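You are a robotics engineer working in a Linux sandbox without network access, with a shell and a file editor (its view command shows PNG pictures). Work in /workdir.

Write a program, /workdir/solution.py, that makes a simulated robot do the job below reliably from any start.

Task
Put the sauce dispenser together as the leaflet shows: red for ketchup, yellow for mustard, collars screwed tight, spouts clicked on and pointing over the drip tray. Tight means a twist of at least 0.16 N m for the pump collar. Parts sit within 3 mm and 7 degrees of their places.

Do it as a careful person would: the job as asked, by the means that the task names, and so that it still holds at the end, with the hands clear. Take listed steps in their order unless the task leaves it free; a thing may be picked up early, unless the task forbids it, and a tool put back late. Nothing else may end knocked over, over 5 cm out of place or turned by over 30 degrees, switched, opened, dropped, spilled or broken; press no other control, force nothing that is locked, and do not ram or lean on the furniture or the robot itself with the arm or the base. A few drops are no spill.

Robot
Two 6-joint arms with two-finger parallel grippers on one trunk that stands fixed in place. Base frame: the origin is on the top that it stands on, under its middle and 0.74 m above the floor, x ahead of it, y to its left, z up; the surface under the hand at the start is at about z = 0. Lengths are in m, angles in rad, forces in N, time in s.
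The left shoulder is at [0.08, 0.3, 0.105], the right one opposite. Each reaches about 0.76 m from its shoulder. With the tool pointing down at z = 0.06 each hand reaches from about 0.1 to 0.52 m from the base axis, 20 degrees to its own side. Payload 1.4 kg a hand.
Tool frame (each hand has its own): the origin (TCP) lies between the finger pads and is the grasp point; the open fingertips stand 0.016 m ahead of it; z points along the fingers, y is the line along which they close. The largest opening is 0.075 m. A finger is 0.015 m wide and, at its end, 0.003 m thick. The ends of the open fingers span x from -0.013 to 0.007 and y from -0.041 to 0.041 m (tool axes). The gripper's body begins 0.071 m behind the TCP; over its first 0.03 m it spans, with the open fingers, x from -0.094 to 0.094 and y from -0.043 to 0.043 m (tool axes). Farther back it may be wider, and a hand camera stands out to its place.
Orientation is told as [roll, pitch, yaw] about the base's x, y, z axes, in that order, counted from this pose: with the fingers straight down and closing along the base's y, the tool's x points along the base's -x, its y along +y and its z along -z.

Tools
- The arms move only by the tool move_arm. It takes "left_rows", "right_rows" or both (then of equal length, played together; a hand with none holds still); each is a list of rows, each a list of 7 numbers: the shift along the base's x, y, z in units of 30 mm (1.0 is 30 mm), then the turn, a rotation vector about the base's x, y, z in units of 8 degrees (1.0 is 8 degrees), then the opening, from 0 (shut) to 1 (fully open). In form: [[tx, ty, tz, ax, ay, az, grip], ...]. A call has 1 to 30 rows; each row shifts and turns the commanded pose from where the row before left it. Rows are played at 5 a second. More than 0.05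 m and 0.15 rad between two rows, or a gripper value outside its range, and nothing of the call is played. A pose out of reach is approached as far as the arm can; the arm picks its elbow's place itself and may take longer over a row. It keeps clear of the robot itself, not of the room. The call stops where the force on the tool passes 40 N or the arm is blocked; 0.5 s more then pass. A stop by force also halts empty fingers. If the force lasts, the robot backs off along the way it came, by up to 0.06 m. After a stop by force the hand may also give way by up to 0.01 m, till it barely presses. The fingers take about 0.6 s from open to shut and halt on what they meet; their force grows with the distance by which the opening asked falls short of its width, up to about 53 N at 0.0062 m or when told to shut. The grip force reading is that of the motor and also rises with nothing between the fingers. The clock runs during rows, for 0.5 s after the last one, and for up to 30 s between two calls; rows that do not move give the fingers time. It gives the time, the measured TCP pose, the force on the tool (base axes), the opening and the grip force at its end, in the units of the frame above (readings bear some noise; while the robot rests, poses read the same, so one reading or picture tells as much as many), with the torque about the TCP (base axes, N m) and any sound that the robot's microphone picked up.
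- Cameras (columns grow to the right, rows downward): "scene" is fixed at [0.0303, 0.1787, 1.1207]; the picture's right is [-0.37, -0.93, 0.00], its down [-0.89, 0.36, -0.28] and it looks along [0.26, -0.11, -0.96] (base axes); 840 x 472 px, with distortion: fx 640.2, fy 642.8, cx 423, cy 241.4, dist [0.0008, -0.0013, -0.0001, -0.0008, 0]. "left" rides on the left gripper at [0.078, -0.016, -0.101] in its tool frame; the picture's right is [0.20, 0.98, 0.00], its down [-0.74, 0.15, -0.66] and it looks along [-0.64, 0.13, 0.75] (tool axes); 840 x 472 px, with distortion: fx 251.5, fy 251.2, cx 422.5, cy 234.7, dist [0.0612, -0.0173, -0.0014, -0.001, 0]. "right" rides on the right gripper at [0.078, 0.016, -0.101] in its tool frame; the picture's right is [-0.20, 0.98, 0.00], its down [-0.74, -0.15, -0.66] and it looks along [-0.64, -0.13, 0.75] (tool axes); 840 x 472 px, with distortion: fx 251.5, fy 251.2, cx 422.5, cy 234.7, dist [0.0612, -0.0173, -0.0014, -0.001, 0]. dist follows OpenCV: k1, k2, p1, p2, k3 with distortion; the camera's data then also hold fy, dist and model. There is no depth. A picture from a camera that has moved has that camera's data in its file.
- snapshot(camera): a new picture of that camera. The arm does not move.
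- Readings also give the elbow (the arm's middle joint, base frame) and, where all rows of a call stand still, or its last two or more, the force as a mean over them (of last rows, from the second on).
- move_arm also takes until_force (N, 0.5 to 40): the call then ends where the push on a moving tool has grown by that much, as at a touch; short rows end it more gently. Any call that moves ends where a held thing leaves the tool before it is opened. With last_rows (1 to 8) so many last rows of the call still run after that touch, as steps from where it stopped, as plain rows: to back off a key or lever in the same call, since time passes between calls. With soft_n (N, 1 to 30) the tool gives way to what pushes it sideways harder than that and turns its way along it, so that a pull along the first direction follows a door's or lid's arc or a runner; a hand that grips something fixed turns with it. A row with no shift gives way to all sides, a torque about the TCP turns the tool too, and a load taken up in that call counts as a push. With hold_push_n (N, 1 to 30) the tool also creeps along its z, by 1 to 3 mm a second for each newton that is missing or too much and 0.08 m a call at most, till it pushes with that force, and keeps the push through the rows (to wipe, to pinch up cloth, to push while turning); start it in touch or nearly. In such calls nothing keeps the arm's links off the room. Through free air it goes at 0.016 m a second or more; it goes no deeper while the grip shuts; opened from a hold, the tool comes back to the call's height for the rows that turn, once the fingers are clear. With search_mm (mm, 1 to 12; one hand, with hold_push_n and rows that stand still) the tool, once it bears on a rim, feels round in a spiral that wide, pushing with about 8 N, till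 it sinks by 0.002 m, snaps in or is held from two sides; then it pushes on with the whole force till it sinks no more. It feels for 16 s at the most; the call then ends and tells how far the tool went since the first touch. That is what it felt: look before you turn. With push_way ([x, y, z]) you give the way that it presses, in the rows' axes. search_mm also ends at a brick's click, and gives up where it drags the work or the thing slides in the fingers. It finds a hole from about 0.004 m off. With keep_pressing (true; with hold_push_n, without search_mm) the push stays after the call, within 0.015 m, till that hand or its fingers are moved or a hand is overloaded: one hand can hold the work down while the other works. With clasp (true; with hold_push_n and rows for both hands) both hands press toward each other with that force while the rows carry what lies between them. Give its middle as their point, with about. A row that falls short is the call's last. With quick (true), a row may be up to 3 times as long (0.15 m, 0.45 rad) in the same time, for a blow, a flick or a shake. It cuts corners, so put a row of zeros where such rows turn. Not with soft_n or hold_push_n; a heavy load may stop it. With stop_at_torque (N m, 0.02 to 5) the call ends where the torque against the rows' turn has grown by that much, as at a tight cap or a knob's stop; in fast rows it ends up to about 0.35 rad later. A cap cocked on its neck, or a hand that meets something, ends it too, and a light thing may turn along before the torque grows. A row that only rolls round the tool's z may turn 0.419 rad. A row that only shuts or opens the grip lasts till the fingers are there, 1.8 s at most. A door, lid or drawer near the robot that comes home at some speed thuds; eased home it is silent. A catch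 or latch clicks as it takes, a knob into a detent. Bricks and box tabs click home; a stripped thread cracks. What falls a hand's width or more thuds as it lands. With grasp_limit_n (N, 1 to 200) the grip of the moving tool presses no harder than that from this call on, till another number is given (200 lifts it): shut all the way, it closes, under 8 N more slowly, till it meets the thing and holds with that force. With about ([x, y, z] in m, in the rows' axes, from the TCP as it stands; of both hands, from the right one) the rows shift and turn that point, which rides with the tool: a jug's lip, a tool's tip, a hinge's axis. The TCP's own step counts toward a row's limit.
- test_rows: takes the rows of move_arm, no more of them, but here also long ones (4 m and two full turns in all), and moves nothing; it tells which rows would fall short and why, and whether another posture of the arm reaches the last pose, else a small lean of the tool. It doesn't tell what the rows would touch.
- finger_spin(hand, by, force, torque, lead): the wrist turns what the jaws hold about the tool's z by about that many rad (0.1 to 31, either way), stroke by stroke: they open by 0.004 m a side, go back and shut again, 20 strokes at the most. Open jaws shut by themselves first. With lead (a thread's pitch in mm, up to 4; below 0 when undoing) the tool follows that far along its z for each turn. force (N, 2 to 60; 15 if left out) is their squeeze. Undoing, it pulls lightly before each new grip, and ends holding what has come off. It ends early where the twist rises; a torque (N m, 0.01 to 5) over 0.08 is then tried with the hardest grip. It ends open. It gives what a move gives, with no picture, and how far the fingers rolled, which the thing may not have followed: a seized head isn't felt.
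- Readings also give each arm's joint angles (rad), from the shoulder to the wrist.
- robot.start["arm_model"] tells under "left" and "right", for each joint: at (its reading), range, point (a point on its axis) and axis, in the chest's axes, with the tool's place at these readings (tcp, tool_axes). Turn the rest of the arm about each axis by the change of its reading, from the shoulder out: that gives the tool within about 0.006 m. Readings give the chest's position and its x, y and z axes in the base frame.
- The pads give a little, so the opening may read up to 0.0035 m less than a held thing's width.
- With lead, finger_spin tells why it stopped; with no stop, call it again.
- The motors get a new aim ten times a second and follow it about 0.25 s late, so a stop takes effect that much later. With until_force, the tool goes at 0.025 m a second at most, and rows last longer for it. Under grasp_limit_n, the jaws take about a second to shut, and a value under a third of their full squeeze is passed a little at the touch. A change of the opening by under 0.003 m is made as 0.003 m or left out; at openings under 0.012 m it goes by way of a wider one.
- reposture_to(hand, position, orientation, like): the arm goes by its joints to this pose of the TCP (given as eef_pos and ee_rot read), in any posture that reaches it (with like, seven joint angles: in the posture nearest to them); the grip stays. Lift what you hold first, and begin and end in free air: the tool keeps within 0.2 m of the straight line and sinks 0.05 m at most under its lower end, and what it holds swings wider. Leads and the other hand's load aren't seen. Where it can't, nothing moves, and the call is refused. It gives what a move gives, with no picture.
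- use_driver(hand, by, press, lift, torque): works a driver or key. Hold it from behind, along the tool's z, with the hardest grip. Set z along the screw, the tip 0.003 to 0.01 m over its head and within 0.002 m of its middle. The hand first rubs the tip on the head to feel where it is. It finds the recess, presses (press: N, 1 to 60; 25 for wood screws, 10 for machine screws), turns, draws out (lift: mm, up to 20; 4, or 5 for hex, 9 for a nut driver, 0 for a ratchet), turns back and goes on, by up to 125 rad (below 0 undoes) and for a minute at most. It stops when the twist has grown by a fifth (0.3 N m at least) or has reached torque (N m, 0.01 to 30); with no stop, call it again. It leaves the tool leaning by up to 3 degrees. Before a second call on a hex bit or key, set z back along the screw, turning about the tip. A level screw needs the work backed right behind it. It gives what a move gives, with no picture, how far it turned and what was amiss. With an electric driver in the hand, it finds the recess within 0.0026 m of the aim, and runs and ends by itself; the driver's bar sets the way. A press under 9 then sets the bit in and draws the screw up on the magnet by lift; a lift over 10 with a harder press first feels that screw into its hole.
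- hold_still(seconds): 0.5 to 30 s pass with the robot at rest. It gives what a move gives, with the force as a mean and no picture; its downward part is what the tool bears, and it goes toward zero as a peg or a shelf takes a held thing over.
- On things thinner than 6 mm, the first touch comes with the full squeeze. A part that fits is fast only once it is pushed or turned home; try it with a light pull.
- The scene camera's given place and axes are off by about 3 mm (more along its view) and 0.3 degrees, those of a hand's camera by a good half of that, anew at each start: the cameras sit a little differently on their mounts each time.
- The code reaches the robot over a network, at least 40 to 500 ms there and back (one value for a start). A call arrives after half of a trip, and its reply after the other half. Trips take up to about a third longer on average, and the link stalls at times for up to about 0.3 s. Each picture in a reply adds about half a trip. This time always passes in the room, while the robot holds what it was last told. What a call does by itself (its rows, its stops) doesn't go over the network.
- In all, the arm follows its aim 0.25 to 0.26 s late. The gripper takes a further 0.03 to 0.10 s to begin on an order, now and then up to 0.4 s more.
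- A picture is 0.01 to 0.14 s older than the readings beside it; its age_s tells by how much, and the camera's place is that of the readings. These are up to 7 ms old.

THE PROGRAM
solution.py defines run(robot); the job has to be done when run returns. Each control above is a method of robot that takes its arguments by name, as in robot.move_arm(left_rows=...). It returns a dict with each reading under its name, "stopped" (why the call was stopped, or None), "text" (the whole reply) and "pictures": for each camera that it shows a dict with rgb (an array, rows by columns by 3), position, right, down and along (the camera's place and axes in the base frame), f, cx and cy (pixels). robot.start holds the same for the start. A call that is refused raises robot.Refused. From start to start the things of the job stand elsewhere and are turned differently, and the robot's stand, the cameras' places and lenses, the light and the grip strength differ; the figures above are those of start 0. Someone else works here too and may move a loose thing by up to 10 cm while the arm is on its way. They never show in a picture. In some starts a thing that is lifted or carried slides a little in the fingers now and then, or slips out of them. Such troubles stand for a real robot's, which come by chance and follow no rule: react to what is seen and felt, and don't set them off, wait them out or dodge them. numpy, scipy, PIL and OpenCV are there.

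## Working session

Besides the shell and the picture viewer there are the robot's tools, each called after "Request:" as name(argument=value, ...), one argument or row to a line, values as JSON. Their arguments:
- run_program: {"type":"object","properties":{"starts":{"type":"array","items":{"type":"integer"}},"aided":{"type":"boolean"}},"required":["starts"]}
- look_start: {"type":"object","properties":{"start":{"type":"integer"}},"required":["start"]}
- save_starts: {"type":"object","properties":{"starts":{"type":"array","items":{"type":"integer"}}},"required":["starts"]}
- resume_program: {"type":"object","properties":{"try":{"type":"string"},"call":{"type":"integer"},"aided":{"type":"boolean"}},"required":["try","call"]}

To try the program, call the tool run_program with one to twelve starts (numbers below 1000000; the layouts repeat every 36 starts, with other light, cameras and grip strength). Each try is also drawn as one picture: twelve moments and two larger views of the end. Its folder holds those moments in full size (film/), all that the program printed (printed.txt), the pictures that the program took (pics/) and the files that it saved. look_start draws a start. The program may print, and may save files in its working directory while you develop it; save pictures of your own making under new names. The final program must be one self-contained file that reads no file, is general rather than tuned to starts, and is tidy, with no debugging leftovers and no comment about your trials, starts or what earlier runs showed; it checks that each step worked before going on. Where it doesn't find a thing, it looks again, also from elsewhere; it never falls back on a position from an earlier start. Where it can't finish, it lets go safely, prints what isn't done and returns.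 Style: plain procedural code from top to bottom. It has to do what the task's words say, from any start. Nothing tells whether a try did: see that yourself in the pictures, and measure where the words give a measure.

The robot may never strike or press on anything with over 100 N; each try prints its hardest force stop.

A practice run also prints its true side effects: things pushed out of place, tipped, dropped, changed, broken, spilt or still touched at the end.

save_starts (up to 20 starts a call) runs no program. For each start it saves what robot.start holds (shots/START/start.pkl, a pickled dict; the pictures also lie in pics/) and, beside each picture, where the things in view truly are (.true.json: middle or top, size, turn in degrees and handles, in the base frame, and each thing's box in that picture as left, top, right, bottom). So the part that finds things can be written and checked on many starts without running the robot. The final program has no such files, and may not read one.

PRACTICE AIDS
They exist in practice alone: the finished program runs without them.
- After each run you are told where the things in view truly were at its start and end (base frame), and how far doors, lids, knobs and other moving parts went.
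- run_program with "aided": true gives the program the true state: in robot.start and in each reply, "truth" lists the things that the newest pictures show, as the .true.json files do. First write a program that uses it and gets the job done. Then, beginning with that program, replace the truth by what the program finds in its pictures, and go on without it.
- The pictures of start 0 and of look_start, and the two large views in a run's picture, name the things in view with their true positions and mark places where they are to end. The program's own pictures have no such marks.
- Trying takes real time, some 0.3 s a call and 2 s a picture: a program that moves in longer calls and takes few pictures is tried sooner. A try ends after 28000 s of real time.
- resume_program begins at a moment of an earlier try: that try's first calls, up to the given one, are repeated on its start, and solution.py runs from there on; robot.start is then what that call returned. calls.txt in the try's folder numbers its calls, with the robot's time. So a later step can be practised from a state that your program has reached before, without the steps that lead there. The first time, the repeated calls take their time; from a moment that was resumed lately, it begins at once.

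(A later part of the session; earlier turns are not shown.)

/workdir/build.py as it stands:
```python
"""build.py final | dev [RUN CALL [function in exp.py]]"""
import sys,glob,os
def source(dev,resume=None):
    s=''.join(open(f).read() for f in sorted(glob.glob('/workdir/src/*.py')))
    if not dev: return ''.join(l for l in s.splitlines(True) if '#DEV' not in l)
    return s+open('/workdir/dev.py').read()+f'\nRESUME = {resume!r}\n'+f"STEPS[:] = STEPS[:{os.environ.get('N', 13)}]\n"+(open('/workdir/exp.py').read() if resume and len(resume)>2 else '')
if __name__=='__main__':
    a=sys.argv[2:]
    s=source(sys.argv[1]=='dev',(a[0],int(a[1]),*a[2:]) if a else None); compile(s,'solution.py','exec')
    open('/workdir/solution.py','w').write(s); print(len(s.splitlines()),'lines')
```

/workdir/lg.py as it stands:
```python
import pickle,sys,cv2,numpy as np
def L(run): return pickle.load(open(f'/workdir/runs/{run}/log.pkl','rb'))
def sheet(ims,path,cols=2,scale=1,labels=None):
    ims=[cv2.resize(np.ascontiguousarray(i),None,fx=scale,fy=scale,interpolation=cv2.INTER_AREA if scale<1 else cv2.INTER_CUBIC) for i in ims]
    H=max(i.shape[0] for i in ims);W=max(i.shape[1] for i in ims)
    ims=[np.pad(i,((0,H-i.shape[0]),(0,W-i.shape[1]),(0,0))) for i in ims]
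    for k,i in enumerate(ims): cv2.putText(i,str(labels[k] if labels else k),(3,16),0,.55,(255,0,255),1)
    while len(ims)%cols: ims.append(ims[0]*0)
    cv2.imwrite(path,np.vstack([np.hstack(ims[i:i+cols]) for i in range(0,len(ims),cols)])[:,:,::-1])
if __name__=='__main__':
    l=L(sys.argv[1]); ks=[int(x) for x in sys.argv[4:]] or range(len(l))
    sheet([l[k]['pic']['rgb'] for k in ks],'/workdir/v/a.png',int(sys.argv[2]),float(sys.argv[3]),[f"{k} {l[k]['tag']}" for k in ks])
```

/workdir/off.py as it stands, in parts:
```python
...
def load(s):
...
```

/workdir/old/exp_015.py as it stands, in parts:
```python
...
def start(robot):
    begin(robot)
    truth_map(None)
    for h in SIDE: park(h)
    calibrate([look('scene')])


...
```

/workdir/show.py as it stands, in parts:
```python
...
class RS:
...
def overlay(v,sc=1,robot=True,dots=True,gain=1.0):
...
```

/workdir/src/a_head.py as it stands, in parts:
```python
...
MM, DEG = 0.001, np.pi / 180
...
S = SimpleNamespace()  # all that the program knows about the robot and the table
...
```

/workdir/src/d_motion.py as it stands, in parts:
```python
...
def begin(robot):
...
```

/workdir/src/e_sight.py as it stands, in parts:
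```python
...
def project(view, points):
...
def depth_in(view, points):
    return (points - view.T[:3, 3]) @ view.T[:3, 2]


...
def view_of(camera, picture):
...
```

```bash
cd /workdir && grep -n "SETBACK\|found\|DONE\|lost\|plan" runs/052_start141/dbg.txt | cut -c1-220 | tail -60; sed -n 140,260p src/j_handle.py
```

```text
6:[12 18s]   found dispenser None [1.55 1.55 1.55] [0.24  0.063] err [ 8.   0.5 -0.  -0.5]
7:[12 18s]   found tray None [1.69 1.63 0.8 ] [0.28  0.208] err [ 9.2  0.2  1.2 -1. ]
8:[12 18s]   found plunger red [1.51] [ 0.401 -0.109] err [ 6.2 -0.2 -0. ]
9:[12 18s]   found plunger yellow [1.32] [0.108 0.023] err [ 8.1  2.6 -0. ]
10:[12 18s]   found spout yellow [1.39 1.37 1.36 1.35] [0.47 0.04] err [ 7.2 -2.6 -0.  -0.5]
11:[12 18s]   found rest None [1.79 0.86 0.84 0.8 ] [ 0.53  -0.057] err None
12:[12 18s]   found collar None [1.63 1.56] [ 0.45  -0.186] err [ 5.2 -0.6  0. ]
13:[12 18s]   found collar None [1.56] [0.169 0.371] err [10.7  1.8  0. ]
14:[12 18s]   found barrel None [1.48 1.35] [ 0.329 -0.123] err [ 6.3  0.9 -0.5]
15:[12 18s]   found barrel None [1.35] [ 0.119 -0.073] err [ 6.8  2.4 -0.5]
16:[12 18s]   found ball None [1.37 1.36] [ 0.6  -0.17] err [ 5.  -1.  -0.5]
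17:[12 18s]   found ball None [1.36] [0.566 0.014] err [ 6.  -2.  -0.5]
18:[12 18s]   found spring None [1.24 1.23 0.99] [0.434 0.125] err [8. 1. 0.]
19:[12 18s]   found spring None [1.23 0.99] [0.41 0.  ] err [8. 2. 0.]
24:[34 63s]   found dispenser None [1.62 1.62 1.62 1.62] [0.238 0.062] err [ 5.8 -0.8 -0.  -0.5]
25:[34 63s]   found tray None [1.68 1.67 1.67] [0.278 0.207] err [ 6.8 -1.2  1.2 -1. ]
26:[34 63s]   found plunger red [1.52 1.52] [ 0.399 -0.111] err [ 4.3 -2.1 -0. ]
27:[34 63s]   found plunger yellow [1.35 1.34] [0.105 0.021] err [ 5.2  1.3 -0. ]
28:[34 63s]   found rest None [1.76 1.76 0.86] [ 0.528 -0.059] err None
29:[34 63s]   found collar None [1.57 1.56] [ 0.448 -0.188] err [ 3.5 -2.7 -0. ]
30:[34 63s]   found collar None [1.6 1.6] [0.166 0.37 ] err [7.9 1.1 0. ]
31:[34 63s]   found barrel None [1.51 1.51] [ 0.327 -0.125] err [ 4.4 -1.  -0.5]
32:[34 63s]   found barrel None [1.32 1.32] [ 0.116 -0.074] err [ 4.2  0.8 -0.5]
33:[34 63s]   found ball None [1.22 1.22] [ 0.598 -0.172] err [ 3.  -3.  -0.5]
34:[34 63s]   found ball None [1.24 1.24] [0.564 0.012] err [ 4.  -4.  -0.5]
35:[34 63s]   found spring None [1.16 1.16] [0.433 0.123] err [ 7. -1.  0.]
36:[34 63s]   found spring None [1.24 1.24] [ 0.407 -0.002] err [5. 0. 0.]
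40:[68 142s]   found ball None [1.25 1.25] [ 0.597 -0.171] err [ 2.  -2.  -0.5]
41:[68 142s]   found ball None [1.3 1.3] [0.562 0.014] err [ 2.  -2.  -0.5]
42:[68 142s]   found spring None [1.2 1.2] [0.43  0.123] err [ 4. -1.  0.]
43:[68 142s]   found spring None [1.25 1.25] [ 0.405 -0.002] err [3. 0. 0.]
44:[68 142s]   found spout red [1.36 1.36 1.35 1.34] [-0.105  0.079] err [ 0.7  2.1 -0.   0.4]
45:[68 142s]   found spout yellow [1.39 1.39 1.39 1.39] [0.466 0.04 ] err [ 3.6 -2.8 -0.  -0.4]
83:[147 278s] DONE tray front
94:[181 325s] DONE barrel red
105:[214 374s] DONE barrel yellow
114:[244 422s] DONE ball red
124:[274 468s] DONE ball yellow
138:[323 533s] DONE spring red
170:[470 699s] SETBACK the spring won't go into its place
190:[556 806s] DONE spring yellow
201:[590 850s] DONE plunger red
207:[603 876s] SETBACK the plunger slipped out of the fingers
208:[627 913s]   found plunger yellow [1.47 1.46 0.86] [ 0.099 -0.009] err [ 2.2  3.  -0.5]
209:[627 913s] SETBACK no hand can reach the plunger
210:[647 946s]   found plunger yellow [0.72] [ 0.095 -0.026] err [ 5.6 25.  29. ]
214:[653 964s] SETBACK the plunger is no longer where it was
215:[725 1115s]   found plunger yellow [1.48 1.12 0.83] [ 0.099 -0.01 ] err [ 2.2  1.6 -0.5]
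235:[792 1214s] DONE plunger yellow
287:[973 1556s] DONE collar red
332:[1141 1875s] DONE collar yellow
334:[1145 1881s] SETBACK no free way for the arm
338:[1150 1899s] SETBACK the spout is no longer where it was
339:[1168 1932s]   found spout red [1.26 1.03 1.   0.86] [-0.158  0.057] err [  4.3   2.3  -3.3 101.7]
341:[1170 1940s] SETBACK no free way for the arm
343:[1172 1945s] SETBACK no free way for the arm
345:[1174 1950s] SETBACK no free way for the arm
347:[1176 1955s] SETBACK no free way for the arm
349:[1178 1960s] SETBACK no free way for the arm
351:[1180 1965s] SETBACK no free way for the arm
    if not sink(hand, lambda: height() < -10 * MM) and height() < 10 * MM:
        log("  touched", D.sunk, round(height() / MM, 1), "slack", round(S.slack[hand][2, 3] / MM, 1))  #DEV
        S.slack[hand] = shift(z=-height()) @ S.slack[hand]


def squeezed(hand, thing, hold):
    """The thing's pose in the tool's frame once the pads have centred it and laid it flat."""
    in_hand = inv(tool_now(hand)) @ thing.T
    grip = shift(*(in_hand @ hold)[:3, 3])
    twist = np.cross((in_hand @ hold)[:3, 1], [0, 1, 0]) * (thing.kind != "ball")
    twist -= in_hand[:3, 2] * (twist @ in_hand[:3, 2]) * (thing.kind != "tray")
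    return nudged(grip, np.r_[0, -grip[1, 3], 0, twist]) @ inv(grip) @ in_hand


def lift_clear(hand):
    """Lifts what the hand holds off the table, or out of its place in the dispenser."""
    thing = S.held[hand]
    rise = approach_height(thing.kind) - thing.T[2, 3] if lowest(thing) > 20 * MM else 0
    return glide(hand, shift(z=max(rise, LIFT)) @ tool_now(hand))


def close_in(hand, goal):
    """Brings the open hand to the goal or, if something such as the table holds it up, to just over the goal."""
    for rise in np.array([0, 2.5, 5]) * MM:
        miss = settle(hand, shift(z=rise) @ goal)
        log("  miss", difference(goal, tool_now(hand))[:3] / MM)  #DEV
        if miss < 4 * MM:
            return True
        glide(hand, shift(z=16 * MM) @ goal)
    return False


def pick(plan):
    """Takes the thing and lifts it. Its frame is then the one that it is to have at the plan's goal."""
    hand, thing, how = plan.hand, plan.thing, PARTS[plan.thing.kind]
    hold, S.plan = inv(thing.T) @ plan.take, plan
    log("PICK", thing.kind, hand, round(plan.cost, 2), "tilt", round(np.arccos(-plan.take[2, 2]) / DEG), round(np.arccos(-plan.put[2, 2]) / DEG), "at", thing.T[:2, 3], "to", plan.goal[:3, 3], "lying" * int(lying(thing.T)))  #DEV
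    make_way(hand, plan.take, plan.put)
    ready_fingers(hand, opening_at(hand, thing, plan.take))
    away = inv(plan.take) @ stand_off(hand, plan.take, thing)
    go_to(hand, plan.take @ away)
    see_loose(hand, thing, 20 * MM)
    settle(hand, thing.T @ hold @ away, 4 * MM)
    need(glide(hand, thing.T @ hold @ shift(*away[:3, 3] / 15), 7 * MM), f"the hand can't get to the {thing.kind}")
    feel = thing.kind in SHINY and (thing.T @ hold)[2, 3] < 24 * MM and lowest(thing) < 3.5 * MM
    if feel:
        touch_table(hand)
    see_loose(hand, thing, 12 * MM, 0.01 if feel else 1.5)
    higher = 1.5 * MM * (thing.kind == "ball" and not feel)  # to keep the fingertips off what it lies on
    need(close_in(hand, shift(z=higher) @ thing.T @ hold), f"the hand can't get to the {thing.kind}")
    set_grip(hand, 0, how.force)
    need(thing.kind != "ball" or S.opening[hand] > how.width - 1.9 * MM, "the fingers don't have the ball by its middle")
    thing.in_hand, thing.state, S.held[hand] = squeezed(hand, thing, hold), "held", thing
    by_wide_end = thing.kind == "collar" and hold[2, 2] > 0.3
    need(holding(hand) and S.opening[hand] < how.width + (14 if by_wide_end else 4) * MM, f"the fingers missed the {thing.kind}")
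    lift_clear(hand)
    need(holding(hand), f"the {thing.kind} slipped out of the fingers")
    if thing.kind != "ball":
        check_held(look(hand), just_lifted=True)
    log("  lifted", round(S.opening[hand] / MM, 1), D.held, "err", terr(thing))  #DEV
    thing.in_hand = thing.in_hand @ hold @ inv(plan.put) @ plan.goal
    take_readings(S.reply)


def sink(hand, done):
    """Lets the hand down by the shoulder alone, a little at a time. True once done(), False if it meets something."""
    resync(hand)
    command, lever, stalls = S.q[hand] + DROOP, -jacobian(hand, np.zeros(3))[2, 1], 0
    for _ in range(14):
        if done() or stalls >= (2 if S.reply[hand + "_force"][2] > 2 else 4):
            break
        before = tool_now(hand)[2, 3]
        command[1] = S.q[hand][1] + DROOP[1] + FRICTION[1] + 0.011 + 0.008 * stalls
        moved = send(hand, [command] * 2) and before - tool_now(hand)[2, 3] > lever * (0.003 + 0.003 * stalls)
        stalls = 0 if moved else stalls + 1 if S.synced[hand] else 4
        D.sunk.append(round(float(tool_now(hand)[2, 3] / MM), 1))  #DEV
    reached = done()
    relax(hand)
    return reached


def back_off(hand):
    return glide(hand, stand_off(hand, tool_now(hand))) or glide(hand, shift(z=BACK_OFF) @ tool_now(hand))


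def let_go(hand):
    thing = S.held[hand]
    opening = opening_at(hand, thing, tool_now(hand))
    set_grip(hand, opening)
    thing.state, S.held[hand] = "loose", None
    if S.opening[hand] < opening - 5 * MM:  # the fingertips are caught in a hole
        log("  caught", S.opening[hand], opening)  #DEV
        set_grip(hand, max(S.opening[hand] - 5 * MM, PARTS[thing.kind].width + 2 * MM))
        glide(hand, shift(z=15 * MM) @ tool_now(hand))
    back_off(hand)


def set_down(hand, spot):
    thing = S.held[hand]
    go_to(hand, shift(z=LIFT) @ spot @ inv(thing.in_hand))
    if thing.kind != "ball":
        check_held(look(hand))
    over = shift(z=10 * MM) @ spot @ inv(thing.in_hand)
    glide(hand, over, 6 * MM)
    settle(hand, over, 2 * MM)
    D.sunk = []  #DEV
    sink(hand, lambda: lowest(thing) < -8 * MM)
    log("  set down", D.sunk, thing.T[:3, 3])  #DEV
    let_go(hand)
    thing.T = nudged(spot, difference(thing.T, spot) * [1, 1, 0, 0, 0, 1])


def put_aside(hand):
    """Sets what the hand holds down on the table, as it is held, to be found afresh."""
    thing = S.held[hand]
    lift_clear(hand)
    ways = [(*ways_to_hold(hand, thing, spot, LIFT, inv(thing.in_hand)[None]), spot) for spot in free_spots(thing)]
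    for cost, tool, spot in sorted(ways, key=lambda way: way[0][0])[:8]:
        if np.isfinite(cost[0]) and find_path(hand, joints_for(hand, shift(z=LIFT) @ tool[0])) is not None:
            thing.in_hand = inv(tool[0]) @ spot
            break
```

```bash
cd /workdir && python3 show.py 052_start142 | head -30; ls runs/052_start142/pics | head; sed -n 330,352p runs/052_start141/dbg.txt | cut -c1-200; cat show.py | head -80
```

```text
9:scene 14:scene 0:survey 9:survey 14:survey 17:survey 20:survey 23:survey 28:survey 33:survey 36:survey 39:survey 42:survey 45:survey 51:survey 54:survey 57:survey 60:survey 63:survey 70:loose 73:loose 79:held 97:loose 100:loose 105:held 108:high 114:hover 145:slid 166:seated 170:loose 173:loose 179:held 182:high 187:hover 200:seated 204:loose 208:loose 216:held 219:high 224:hover 238:seated 242:loose 252:loose 258:high 263:hover 266:seated 270:loose 279:loose 285:high 290:hover 293:seated
000_left.json
000_left.png
000_right.json
000_right.png
000_scene.json
000_scene.png
010_scene.json
010_scene.png
016_scene.json
016_scene.png
[1141 1875s]   collar 0.69 0.1 bear 0.97 ('pump collar', [0.297, 0.043, 0.112], -54.0, 0, [0.092, 0.132])
[1141 1875s]   rod [0.516 0.324] 0
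[1141 1875s] DONE collar yellow
[1142 1875s] PICK spout right 4.48 tilt 51 51 at [-0.105  0.079] to [0.216 0.128 0.164] 
[1145 1881s] SETBACK no free way for the arm
[1146 1881s] PICK spout left 3.69 tilt 0 0 at [-0.105  0.079] to [ 0.16 -0.08  0.  ] 
[1150 1899s]     refit spout [0.18 0.1  0.22 0.14 0.19 0.22 0.2  0.21 0.13]
[1150 1899s]   loose spout 0.03 0.18 [-0.116 -2.457  0.   ] err [65.4  1.8 -0.   0.4]
[1150 1899s] SETBACK the spout is no longer where it was
[1168 1932s]   found spout red [1.26 1.03 1.   0.86] [-0.158  0.057] err [  4.3   2.3  -3.3 101.7]
[1168 1932s] PICK spout right 13.58 tilt 45 45 at [-0.158  0.057] to [ 0.313 -0.213  0.017] lying
[1170 1940s] SETBACK no free way for the arm
[1171 1940s] PICK spout right 15.58 tilt 45 45 at [-0.158  0.057] to [ 0.313 -0.213  0.017] lying
[1172 1945s] SETBACK no free way for the arm
[1173 1945s] PICK spout right 16.91 tilt 42 42 at [-0.158  0.057] to [ 0.248 -0.173  0.017] lying
[1174 1950s] SETBACK no free way for the arm
[1175 1950s] PICK spout right 18.58 tilt 45 45 at [-0.158  0.057] to [ 0.313 -0.213  0.017] lying
[1176 1955s] SETBACK no free way for the arm
[1177 1955s] PICK spout right 19.91 tilt 42 42 at [-0.158  0.057] to [ 0.248 -0.173  0.017] lying
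[1178 1960s] SETBACK no free way for the arm
[1179 1960s] PICK spout right 21.58 tilt 45 45 at [-0.158  0.057] to [ 0.313 -0.213  0.017] lying
[1180 1965s] SETBACK no free way for the arm
[1181 1971s] cpu 170 rss 443
"""show.py RUN [-s scale] [-c cols] [-z x0,y0,x1,y1] [-r] idx...   (no idx: list)"""
import sys,pickle,glob,argparse
import build
from lg import sheet
exec(compile(build.source(True),'sol','exec'))
def logof(run): return pickle.load(open(f'/workdir/runs/{run}/log.pkl','rb'))
import functools,os
@functools.lru_cache(None)
def files_of(run):
    fs=sorted((f for f in glob.glob(f'/workdir/runs/{run}/pics/*.png') if int(os.path.basename(f).split('_')[0])>0),key=lambda f:int(os.path.basename(f).split('_')[0]))
    ns=[p['rgb'] for c in logof(run)['calls'][1:] if isinstance(c[2],dict) for p in (c[2].get('pictures') or {}).values()]
    return dict(zip(ns[::-1],fs[::-1]))
def rgb_of(run,n,cam): return cv2.imread(files_of(run)[n] if n else f'/workdir/runs/{run}/pics/000_{cam}.png')[:,:,::-1].copy()
class RS:
    def __init__(s,start): s.start=start
def restore(run,lg,m):
    begin(RS(lg.get('first') or lg['calls'][0][2]))
    S.missing=[]; D.truth=m['truth']
    S.things,S.q,S.opening,S.calibration=m['things'],dict(m['q']),m['opening'],m['calibration']
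    vars(S).update(m.get('extra',{}))
    S.dispenser=next((t for t in S.things if t.kind=='dispenser'),None)
    rgb=rgb_of(run,m['n'],m['camera'])
    v=SimpleNamespace(camera=m['camera'],T=m['T'],f=m['f'],centre=m['centre'],dist=m['dist'],rgb=rgb,tones=None,n=m['n'],image=cv2.GaussianBlur(rgb.astype(np.float32),(0,0),.6))
    v.q=S.q.get(m['camera']); v.robot=np.unpackbits(m['robot']).reshape(rgb.shape[:2])>0 if 'robot' in m else robot_mask(v)
    return v
def overlay(v,sc=1,robot=True,dots=True,gain=1.0):
    im=cv2.resize(np.clip(v.rgb*gain,0,255).astype(np.uint8),None,fx=sc,fy=sc,interpolation=cv2.INTER_CUBIC)
    if robot:
        cs,_=cv2.findContours(cv2.resize(v.robot.astype(np.uint8),None,fx=sc,fy=sc,interpolation=0),cv2.RETR_LIST,cv2.CHAIN_APPROX_NONE); cv2.drawContours(im,cs,-1,(255,0,255),1)
    for t in S.things if dots else []:
        e=edge_terms(v,t,t.T[:3,3],2)
        if e:
            for u in e.pixels: cv2.circle(im,tuple(np.round((u+.5)*sc-.5).astype(int)),0 if sc<2.5 else 1,(0,255,0) if t.state!='held' else (0,255,255),-1)
    return im
def crop(run,n,kind,size=520,gain=1.3,dots=True,k=1.1,v=None,t=None):
    if v is None:
        lg=logof(run); m=[m for m in lg['views'] if m['n']==n][-1]; v=restore(run,lg,m)
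    if t is None: t=min((t for t in S.things if t.kind==kind),key=lambda t:norm(middle_of(t)-apply(v.T,np.array([0,0,.13]))))
    p=middle_of(t); d=(p-v.T[:3,3])@v.T[:3,2]; u=project(v,p); sc=size/2/(RADIUS[t.kind]/d*v.f[0]*k)
    im=cv2.warpAffine(np.clip(v.rgb*float(gain),0,255).astype(np.uint8),np.array([[sc,0,size/2-sc*u[0]],[0,sc,size/2-sc*u[1]]]),(size,size),flags=cv2.INTER_CUBIC)
    for t in S.things if dots else []:
        e=edge_terms(v,t,t.T[:3,3],2)
        for w in e.pixels if e else []: cv2.circle(im,tuple(np.round((w-u)*sc+size/2).astype(int)),1,(0,255,0),-1)
    return im
if __name__=='__main__':
    ap=argparse.ArgumentParser();ap.add_argument('run');ap.add_argument('idx',nargs='*',type=int);ap.add_argument('-s',type=float,default=1);ap.add_argument('-c',type=int,default=2)
    ap.add_argument('-z');ap.add_argument('-r',action='store_true');ap.add_argument('-p',action='store_true');ap.add_argument('-g',type=float,default=1.0);a=ap.parse_args()
    lg=logof(a.run)
    if not a.idx: print(' '.join(f"{m['n']}:{m['tag']}" for m in lg['views'])); sys.exit()
    ims=[];labels=[]
    for n in a.idx:
        m=[m for m in lg['views'] if m['n']==n][-1]
        im=overlay(restore(a.run,lg,m),a.s,a.r,not a.p,a.g)
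        if a.z: x0,y0,x1,y1=[int(int(x)*a.s) for x in a.z.split(',')]; im=im[y0:y1,x0:x1]
        ims.append(im);labels.append(f"{n} {m['tag']}")
    sheet(ims,'/workdir/v/a.png',a.c,1,labels)
```

```bash
cd /workdir && python3 show.py 052_start142 9 14 -r -c 1 -s 1.3
```

```text
(no output)
```

View /workdir/v/a.png

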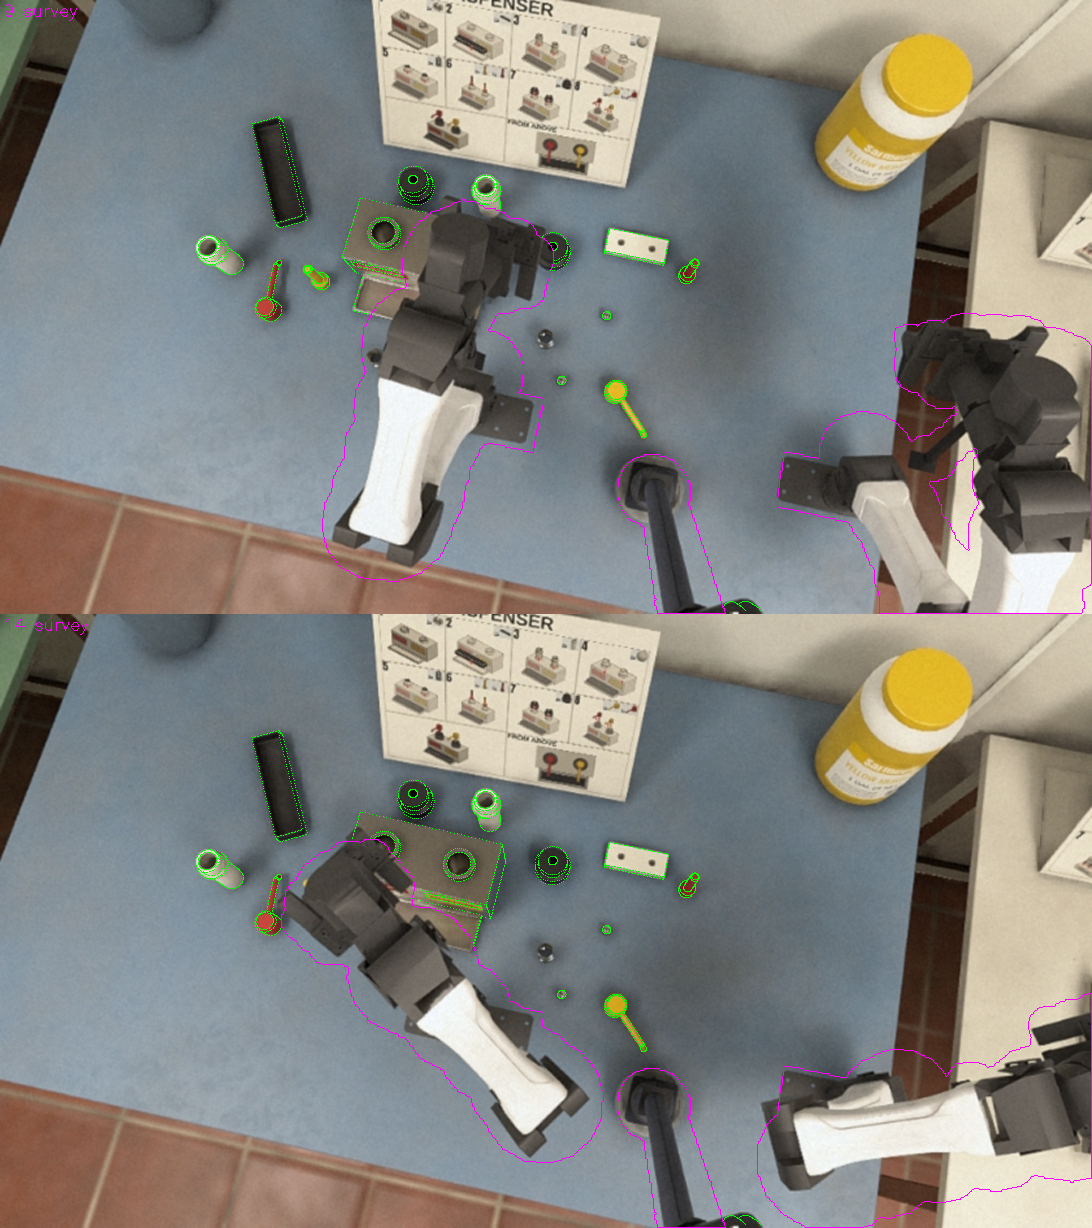

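```bash
cd /workdir && python3 show.py 052_start141 | tr ' ' '\n' | tail -12 | tr '\n' ' '; grep -n "TRUNK\|MAST" src/*.py | cut -c1-260; cat runs/052_start141/printed.txt | tail -3; ls runs/052_start141
```

```text
1037:seated 1040:screw 1045:screw 1068:screw 1090:screw 1119:screw 1141:screw 1150:loose 1155:scene 1160:scene 1165:again 1168:again src/c_arm.py:99:TRUNK_BALLS = np.array([[0, 0, 15, 52]] + [[min(0, (100 - z) * 0.325), 0, z, 42 if z < 120 else 30] for z in range(60, 900, 30)]) * MM
src/e_sight.py:45:    groups = [(TRUNK_BALLS[:, :3], TRUNK_BALLS[:, 3])]
src/f_plan.py:54:    gap = np.minimum(gap, gap_between(centres, radii, TRUNK_BALLS[:, :3], TRUNK_BALLS[:, 3] + 8 * MM))
Setback: no free way for the arm
Setback: no free way for the arm
Not done: spout (red), spout (yellow)
calls.txt
dbg.txt
film
film.png
log.pkl
pics
printed.txt
solution.py
```

```bash
cd /workdir && cat src/c_arm.py
```

```text
# ---------------------------------------------------------------- the arms

# Joints: base, shoulder, elbow, wrist pitch, wrist yaw, roll.
SHOULDER, UPPER_ARM, FOREARM, FOREARM_BEND, WRIST = shift(0.02, 0, 0.1053), 0.264, 0.2522, 0.2405, 0.0742
TCP_ON_WRIST = shift(0.0445, 0, 0.166)
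JOINT_LOW = np.array([-2.58, -1.535, 0.3, -1.535, -1.535, -2.059])
JOINT_HIGH = np.array([2.58, 2.059, 3.05, 1.535, 1.535, 2.059])
FRICTION = np.array([6.5, 22, 17, 22, 15, 11]) * 1e-3  # how far a moving joint trails its command
DROOP = np.array([0, -4, 1, -1, 0, 0]) * 1e-3  # where the command lies when friction bears nothing
KICK = np.array([14, 40, 31, 39, 30, 24]) * 1e-3  # the short pulse that just frees a joint
JUMP = np.array([3, 3.5, 4, 2.5, 2, 2.5]) * 1e-3  # how unevenly it then moves
STIFFNESS = np.array([80, 80, 80, 10, 10, 10.0])
SAG = np.array([0.4, 0.4, 0.7]) * DEG
FULL_OPENING = 0.075
# Calibration of an arm: joint offsets, shift of its base, shift and turn of its camera.
ARM_DOUBT = np.r_[np.array([0.5, 0.5, 0.5, 3, 3, 3]) * DEG, [15 * MM] * 3, [1.5 * MM] * 3, [0.2 * DEG] * 3]


def base_of(hand):
    return np.array([0.06, 0.3 * SIDE[hand], 0.0])


def links(hand, q):
    """Frames at the shoulder, the elbow, the wrist's pitch joint, its middle, and the tool."""
    shoulder = shift(*base_of(hand)) @ turn("z", q[..., 0]) @ SHOULDER @ turn("y", q[..., 1])
    elbow = shoulder @ shift(z=UPPER_ARM) @ turn("y", q[..., 2] - FOREARM_BEND)
    pitch = elbow @ shift(z=FOREARM) @ turn("y", q[..., 3] + FOREARM_BEND)
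    wrist = pitch @ shift(z=WRIST)
    return shoulder, elbow, pitch, wrist, wrist @ turn("x", -q[..., 4]) @ turn("z", -q[..., 5]) @ TCP_ON_WRIST


def solve_joints(hand, T):
    """Inverse of links(). For a pose out of reach, the elbow comes out beyond its range."""
    w = (T @ inv(TCP_ON_WRIST))[..., :3, 3] - base_of(hand)
    swing = np.arctan2(w[..., 1], w[..., 0])
    local = turn("z", -swing) @ T
    pitch = np.arctan2(local[..., 0, 2], local[..., 2, 2]) % (2 * np.pi)
    x = np.hypot(w[..., 0], w[..., 1]) - SHOULDER[0, 3] - WRIST * np.sin(pitch)
    z = w[..., 2] - SHOULDER[2, 3] - WRIST * np.cos(pitch)
    cosine = (x * x + z * z - UPPER_ARM ** 2 - FOREARM ** 2) / (2 * UPPER_ARM * FOREARM)
    bend = np.arccos(np.clip(cosine, -1, 1))
    lift = np.arctan2(x, z) - np.arctan2(FOREARM * np.sin(bend), UPPER_ARM + FOREARM * np.cos(bend))
    return np.stack([swing, lift, bend + FOREARM_BEND, pitch - lift - bend - FOREARM_BEND,
                     np.arcsin(np.clip(local[..., 1, 2], -1, 1)), -np.arctan2(local[..., 1, 0], local[..., 1, 1])], -1)


def joint_room(q):
    return np.minimum(q - JOINT_LOW, JOINT_HIGH - q).min(-1)


def joint_error(q, calibration):
    """True joint angles less the read ones."""
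    lever = np.sin(np.cumsum(q[..., 1:4], -1) - [0, FOREARM_BEND, 0])
    error = np.zeros(q.shape) + calibration[:6]
    error[..., 1:4] += SAG * lever @ np.array([[0.6, 0, 0], [0.4, 1, 0], [0, 0, 1]])
    return error


def true_links(hand, q, calibration=None):
    calibration = S.calibration[hand] if calibration is None else calibration
    base = S.slack[hand] @ shift(*calibration[6:9])
    return [base @ T for T in links(hand, q + joint_error(q, calibration))]


def tool_at(hand, q):
    return true_links(hand, q)[-1]


def joints_for(hand, T):
    """The joint readings at which the tool truly stands at T."""
    calibration = S.calibration[hand]
    q = solve_joints(hand, shift(*-calibration[6:9]) @ inv(S.slack[hand]) @ T)
    return q - joint_error(q - joint_error(q, calibration), calibration)


def camera_at(hand, q, calibration):
    return true_links(hand, q, calibration)[-1] @ nudged(S.mount[hand], calibration[9:])


def jacobian(hand, point):
    """How a point that rides on the tool shifts and turns with each joint."""
    frames = tool_at(hand, S.q[hand] + np.vstack([np.zeros(6), np.eye(6) * 1e-5])) @ shift(*point)
    return np.array([difference(T, frames[0]) for T in frames[1:]]).T / 1e-5


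# Balls (x, y, z, radius in mm) that fill the robot. A finger's y counts from its pad.
FINGER_BALLS = np.array([[2, 1, 12, 4], [2, 1, 3, 5], [-7, 1, 2, 5], [1, 2, -12, 7], [-14, 2, -12, 7],
                         [-2, 5, -28, 10], [-20, 5, -28, 10], [-5, 10, -45, 13], [-28, 10, -45, 13],
                         [-7, 12, -60, 14], [-30, 12, -60, 14], [-55, 12, -62, 14]]) * MM
BODY_BALLS = np.array([[x, y, -80, 18] for x in (-10, -44, -78) for y in (-28, 0, 28)]
                      + [[-44.5, 0, z, 34] for z in (-112, -140, -170)]
                      + [[84, -17, -107, 17], [52, -12, -114, 11], [25, -8, -120, 11], [0, -4, -125, 11]]) * MM
LINK_BALLS = [np.array(balls) * MM for balls in (
    [[0, 0, -50, 48], [0, 0, 0, 50], [0, 0, 60, 42], [0, 0, 115, 38], [0, 0, 170, 42], [0, 0, 220, 52]],
    [[0, 0, 0, 54], [-40, 0, 40, 45], [-45, 0, 90, 38], [-32, 0, 140, 36], [-18, 0, 190, 38]],
    [[0, 0, 0, 46]], [[-55, 0, -5, 42]])]
ARM_BALL_COUNT = sum(len(balls) for balls in LINK_BALLS)
TRUNK_BALLS = np.array([[0, 0, 15, 52]] + [[min(0, (100 - z) * 0.325), 0, z, 42 if z < 120 else 30] for z in range(60, 900, 30)]) * MM


def hand_balls(hand, opening):
    finger = FINGER_BALLS + [0, opening / 2, 0, 0]
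    return np.vstack([finger, finger * [1, -1, 1, 1], BODY_BALLS * [1, SIDE[hand], 1, 1]])


def arm_balls(hand, q, on_tool):
    groups = LINK_BALLS + [on_tool]
    centres = [apply(T, balls[:, :3]) for T, balls in zip(true_links(hand, q), groups)]
    return np.concatenate(centres, -2), np.concatenate([balls[:, 3] for balls in groups])
```

```bash
cd /workdir && python3 show.py 052_start141 1150 1160 1165 1168 -r -c 2 -s 1
```

```text
(no output)
```

View /workdir/v/a.png

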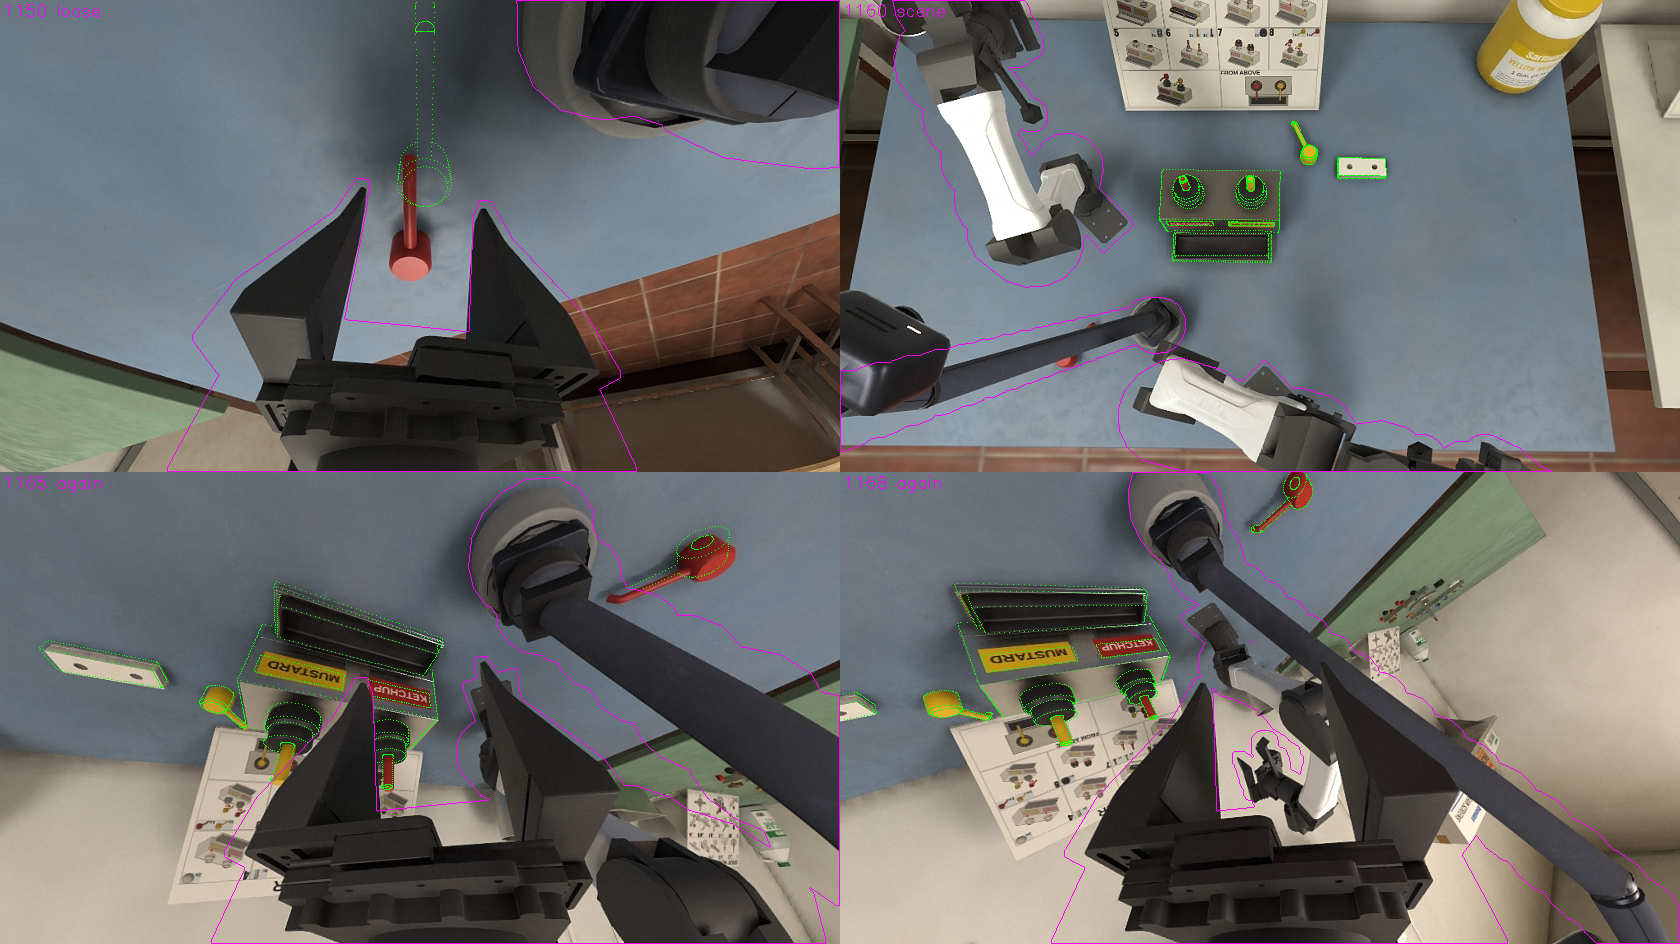

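```bash
cd /workdir && ls shots | tr '\n' ' '; sed -n 1,75p src/e_sight.py; cat > t11.py <<'E'
from show import *
import json
ims=[];labels=[]
for s in sorted(map(int,os.listdir('shots'))):
    st=pickle.load(open(f'shots/{s}/start.pkl','rb')); p=st['pictures']['scene']
    print(s,np.round(p['position'],2),np.round(p['along'],2))
E
python3 t11.py | head -50
```

```text
0 1 10 11 12 13 14 15 16 17 18 19 2 20 21 22 23 24 25 26 27 28 29 3 30 31 32 33 34 35 4 5 6 7 8 9 
# ---------------------------------------------------------------- pictures

FINGER_HULLS = [np.array(points) * MM for points in (
    [[7, 0, 16], [7, 3, 16], [-4, 0, 15], [-4, 3, 15], [8, 0, -15], [8, 7, -15], [-22, 0, -15], [-22, 7, -15]],
    [[8, 0, -15], [8, 7, -15], [-22, 0, -15], [-22, 7, -15], [8, 25, -53], [8, 26, -70], [8, 0, -70], [-55, 0, -70],
     [-55, 26, -70]])]
BODY_HULL = corners(box([-94, -48, -110], [8, 48, -63]))


def camera_pose(picture):
    axes = np.array([picture["right"], picture["down"], picture["along"]]).T
    return pose(picture["position"], Rotation.from_matrix(axes).as_matrix())


def project(view, points):
    p = (points - view.T[:3, 3]) @ view.T[:3, :3]
    xy = p[..., :2] / np.maximum(p[..., 2:], 1e-3)
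    x, y = xy[..., 0], xy[..., 1]
    k1, k2, p1, p2, k3 = view.dist
    r2 = np.minimum(x * x + y * y, 4.2)
    scale = 1 + r2 * (k1 + r2 * (k2 + r2 * k3))
    bent = np.stack([x * scale + 2 * p1 * x * y + p2 * (r2 + 2 * x * x),
                     y * scale + p1 * (r2 + 2 * y * y) + 2 * p2 * x * y], -1)
    return np.clip(bent * view.f + view.centre, -3000, 3000)


def depth_in(view, points):
    return (points - view.T[:3, 3]) @ view.T[:3, 2]


def at_pixels(image, pixels, outside=0):
    x, y = np.round(pixels[..., 0]).astype(int), np.round(pixels[..., 1]).astype(int)
    inside = (x >= 2) & (y >= 2) & (x < image.shape[1] - 2) & (y < image.shape[0] - 2)
    return np.where(inside, image[y * inside, x * inside], outside)


def paint(mask, pixels, value=1):
    cv2.fillConvexPoly(mask, cv2.convexHull(np.round(pixels * 16).astype(np.int32)), value, shift=4)


def robot_mask(view):
    """The pixels that the robot may cover."""
    mask = np.zeros(view.image.shape[:2], np.uint8)
    groups = [(TRUNK_BALLS[:, :3], TRUNK_BALLS[:, 3])]
    for hand in SIDE:
        centres, radii = arm_balls(hand, S.q[hand], hand_balls(hand, S.opening[hand]))
        if hand == view.camera:
            tool = view.T @ inv(nudged(S.mount[hand], S.calibration[hand][9:]))
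            fingers = [(hull + [0, S.opening[hand] / 2, 0]) * [1, s, 1] for hull in FINGER_HULLS for s in (-1, 1)]
            for hull in fingers + [BODY_HULL]:
                paint(mask, project(view, apply(tool, hull)))
            centres, radii = centres[:6], radii[:6]
        else:
            radii = radii + np.where(np.arange(len(radii)) < ARM_BALL_COUNT, 15, 8) * MM
        groups.append((centres, radii))
        plate = base_of(hand) + CORNERS * [0.04, 0.105, 0.002]
        if depth_in(view, plate).min() > 0.02:
            paint(mask, project(view, plate))
    for centres, radii in groups:
        for centre, radius in zip(centres - view.T[:3, 3], radii):
            if centre @ view.T[:3, 2] > 1.2 * radius:
                rim = CIRCLE[::3] @ axes_along(centre).T * radius / np.sqrt(1 - (radius / norm(centre)) ** 2)
                paint(mask, project(view, view.T[:3, 3] + centre + rim))
    return cv2.dilate(mask, np.ones((3, 3) if view.camera == "scene" else (7, 7))) > 0


def view_of(camera, picture):
    view = SimpleNamespace(camera=camera, image=cv2.GaussianBlur(picture["rgb"].astype(np.float32), (0, 0), 0.6),
                           f=np.array([picture["f"], picture.get("fy", picture["f"])]),
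                           centre=np.array([picture["cx"], picture["cy"]]), dist=picture.get("dist", np.zeros(5)),
                           given=camera_pose(picture), tones=None)
    if camera == "scene":
        view.T = nudged(view.given, S.scene_error)
    else:
0 [0.03 0.18 1.12] [ 0.26 -0.11 -0.96]
1 [0.06 0.05 1.11] [ 0.18  0.01 -0.98]
2 [-0.06  0.39  1.16] [ 0.29 -0.1  -0.95]
3 [-0.44 -0.09  0.72] [ 0.81  0.12 -0.57]
4 [0.03 0.29 1.1 ] [ 0.3  -0.22 -0.93]
5 [ 0.11 -0.09  1.13] [ 0.19  0.14 -0.97]
6 [ 0.07 -0.04  1.11] [ 0.21  0.1  -0.97]
7 [-0.55  0.09  0.47] [ 0.93  0.06 -0.36]
8 [-0.04  0.37  1.4 ] [ 0.27 -0.22 -0.94]
9 [ 0.01 -0.08  1.02] [ 0.27  0.14 -0.95]
10 [ 0.05 -0.02  1.14] [ 0.27  0.   -0.96]
11 [0.13 0.18 1.17] [ 0.18 -0.03 -0.98]
12 [0.18 0.27 1.16] [ 0.19 -0.15 -0.97]
13 [0.01 0.49 1.4 ] [ 0.19 -0.28 -0.94]
14 [0.12 0.31 1.08] [ 0.23 -0.23 -0.94]
15 [ 0.13 -0.4   1.11] [ 0.2   0.21 -0.96]
16 [0.2  0.06 1.07] [ 0.14 -0.05 -0.99]
17 [ 0.01 -0.09  1.43] [ 0.21  0.11 -0.97]
18 [ 0.15 -0.    1.15] [ 0.19  0.13 -0.97]
19 [-0.06 -0.06  1.46] [ 0.26  0.11 -0.96]
20 [ 0.16 -0.11  1.07] [ 0.27  0.17 -0.95]
21 [ 0.11 -0.    1.11] [ 0.24  0.11 -0.96]
22 [0.02 0.18 1.43] [ 0.27 -0.09 -0.96]
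23 [-0.01  0.31  1.42] [ 0.27 -0.26 -0.93]
24 [0.04 0.45 1.41] [ 0.21 -0.24 -0.95]
25 [0.17 0.18 1.16] [ 0.16  0.01 -0.99]
26 [0.16 0.33 1.11] [ 0.24 -0.19 -0.95]
27 [0.12 0.01 1.14] [ 0.2   0.01 -0.98]
28 [0.04 0.08 1.1 ] [ 0.27 -0.   -0.96]
29 [-0.01 -0.16  1.05] [ 0.33  0.12 -0.94]
30 [ 0.13 -0.2   1.1 ] [ 0.21  0.24 -0.95]
31 [-0.05 -0.22  1.45] [ 0.25  0.24 -0.94]
32 [0.15 0.3  1.17] [ 0.14 -0.23 -0.96]
33 [ 0.12 -0.21  1.07] [ 0.14  0.17 -0.98]
34 [-0.18  0.18  1.53] [ 0.26  0.03 -0.97]
35 [0.14 0.23 1.08] [ 0.26 -0.09 -0.96]
```

```bash
cd /workdir && cat > t11.py <<'E'
from show import *
ims=[];labels=[]
HEAD=np.array(eval(sys.argv[1]))*MM
for s in map(int,sys.argv[2:]):
    st=pickle.load(open(f'shots/{s}/start.pkl','rb')); begin(RS(st)); v=view_of('scene',st['pictures']['scene'])
    v.rgb=st['pictures']['scene']['rgb']; S.things=[]
    im=overlay(v,1,True,False,1.5)
    for b in HEAD:
        d=depth_in(v,b[:3])
        if d>b[3]: cv2.circle(im,tuple(project(v,b[:3]).astype(int)),int(b[3]/d*v.f[0]),(255,255,0),1)
    ims.append(cv2.resize(im,None,fx=.66,fy=.66,interpolation=cv2.INTER_AREA));labels.append(str(s))
sheet(ims,'v/a.png',3,1,labels)
E
python3 t11.py "[[-200,0,850,20]]" 33 34 19 17 31 22 15 30 29 13 24 3
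```

```text
(no output)
```

View /workdir/v/a.png

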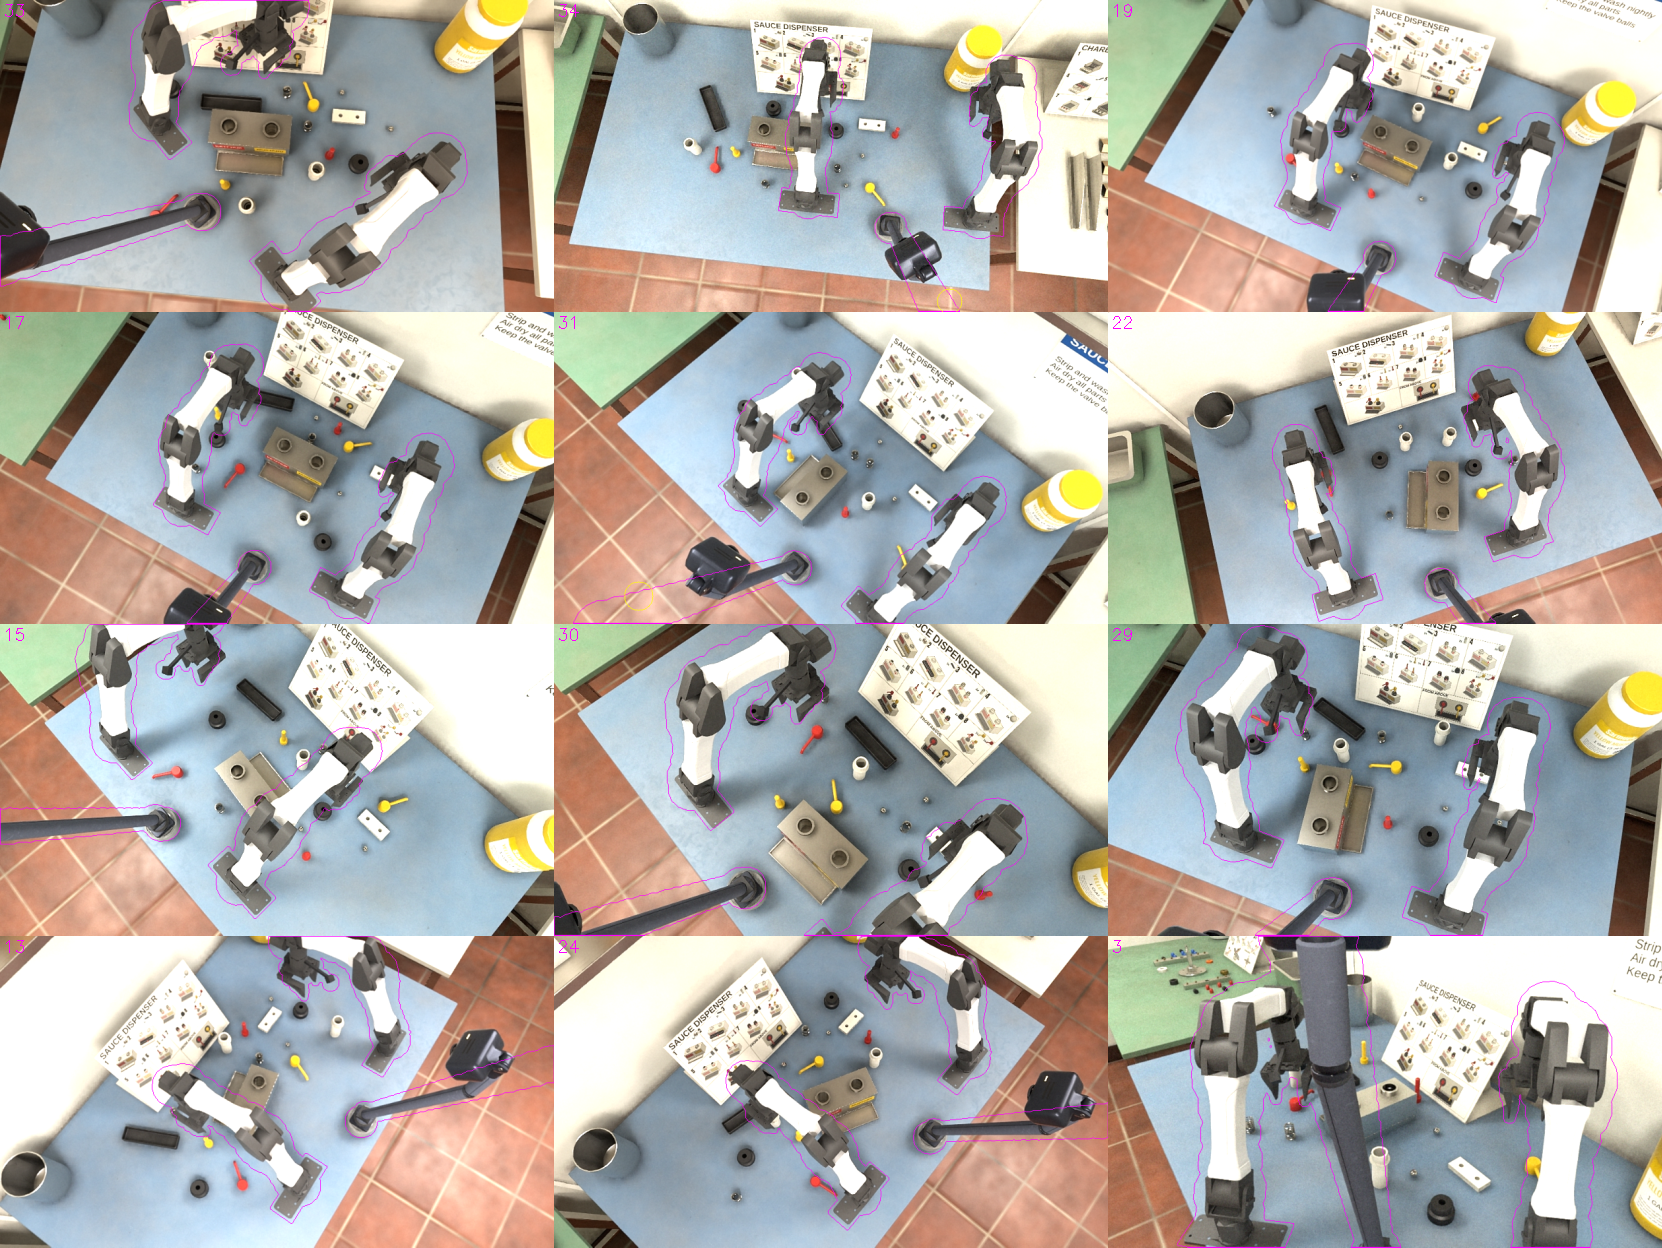

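```bash
cd /workdir && cat > t12.py <<'E'
from show import *
from scipy.optimize import least_squares
obs={34:(915-554,256),31:(717-554,567-312),13:(478,1055-936),24:(1060-554,1100-936),19:(1338-1108,295)}
vs={}
for s in obs:
    st=pickle.load(open(f'shots/{s}/start.pkl','rb')); begin(RS(st)); vs[s]=view_of('scene',st['pictures']['scene'])
r=least_squares(lambda p:np.concatenate([project(vs[s],p)-np.array(o)/.66 for s,o in obs.items()]),[-.15,0,.7]); print(r.x,r.fun.round())
E
python3 t12.py
```

```text
[-0.119  0.011  0.68 ] [13. -6. -7. -4.  1.  6. -4.  2.  4.  4.]
```

```bash
cd /workdir && python3 t11.py "[[-115,-17,690,47],[-115,37,690,47],[-140,5,650,42],[-135,0,600,32],[-135,0,550,32]]" 33 34 19 31 13 24 3 7 17
```

```text
(no output)
```

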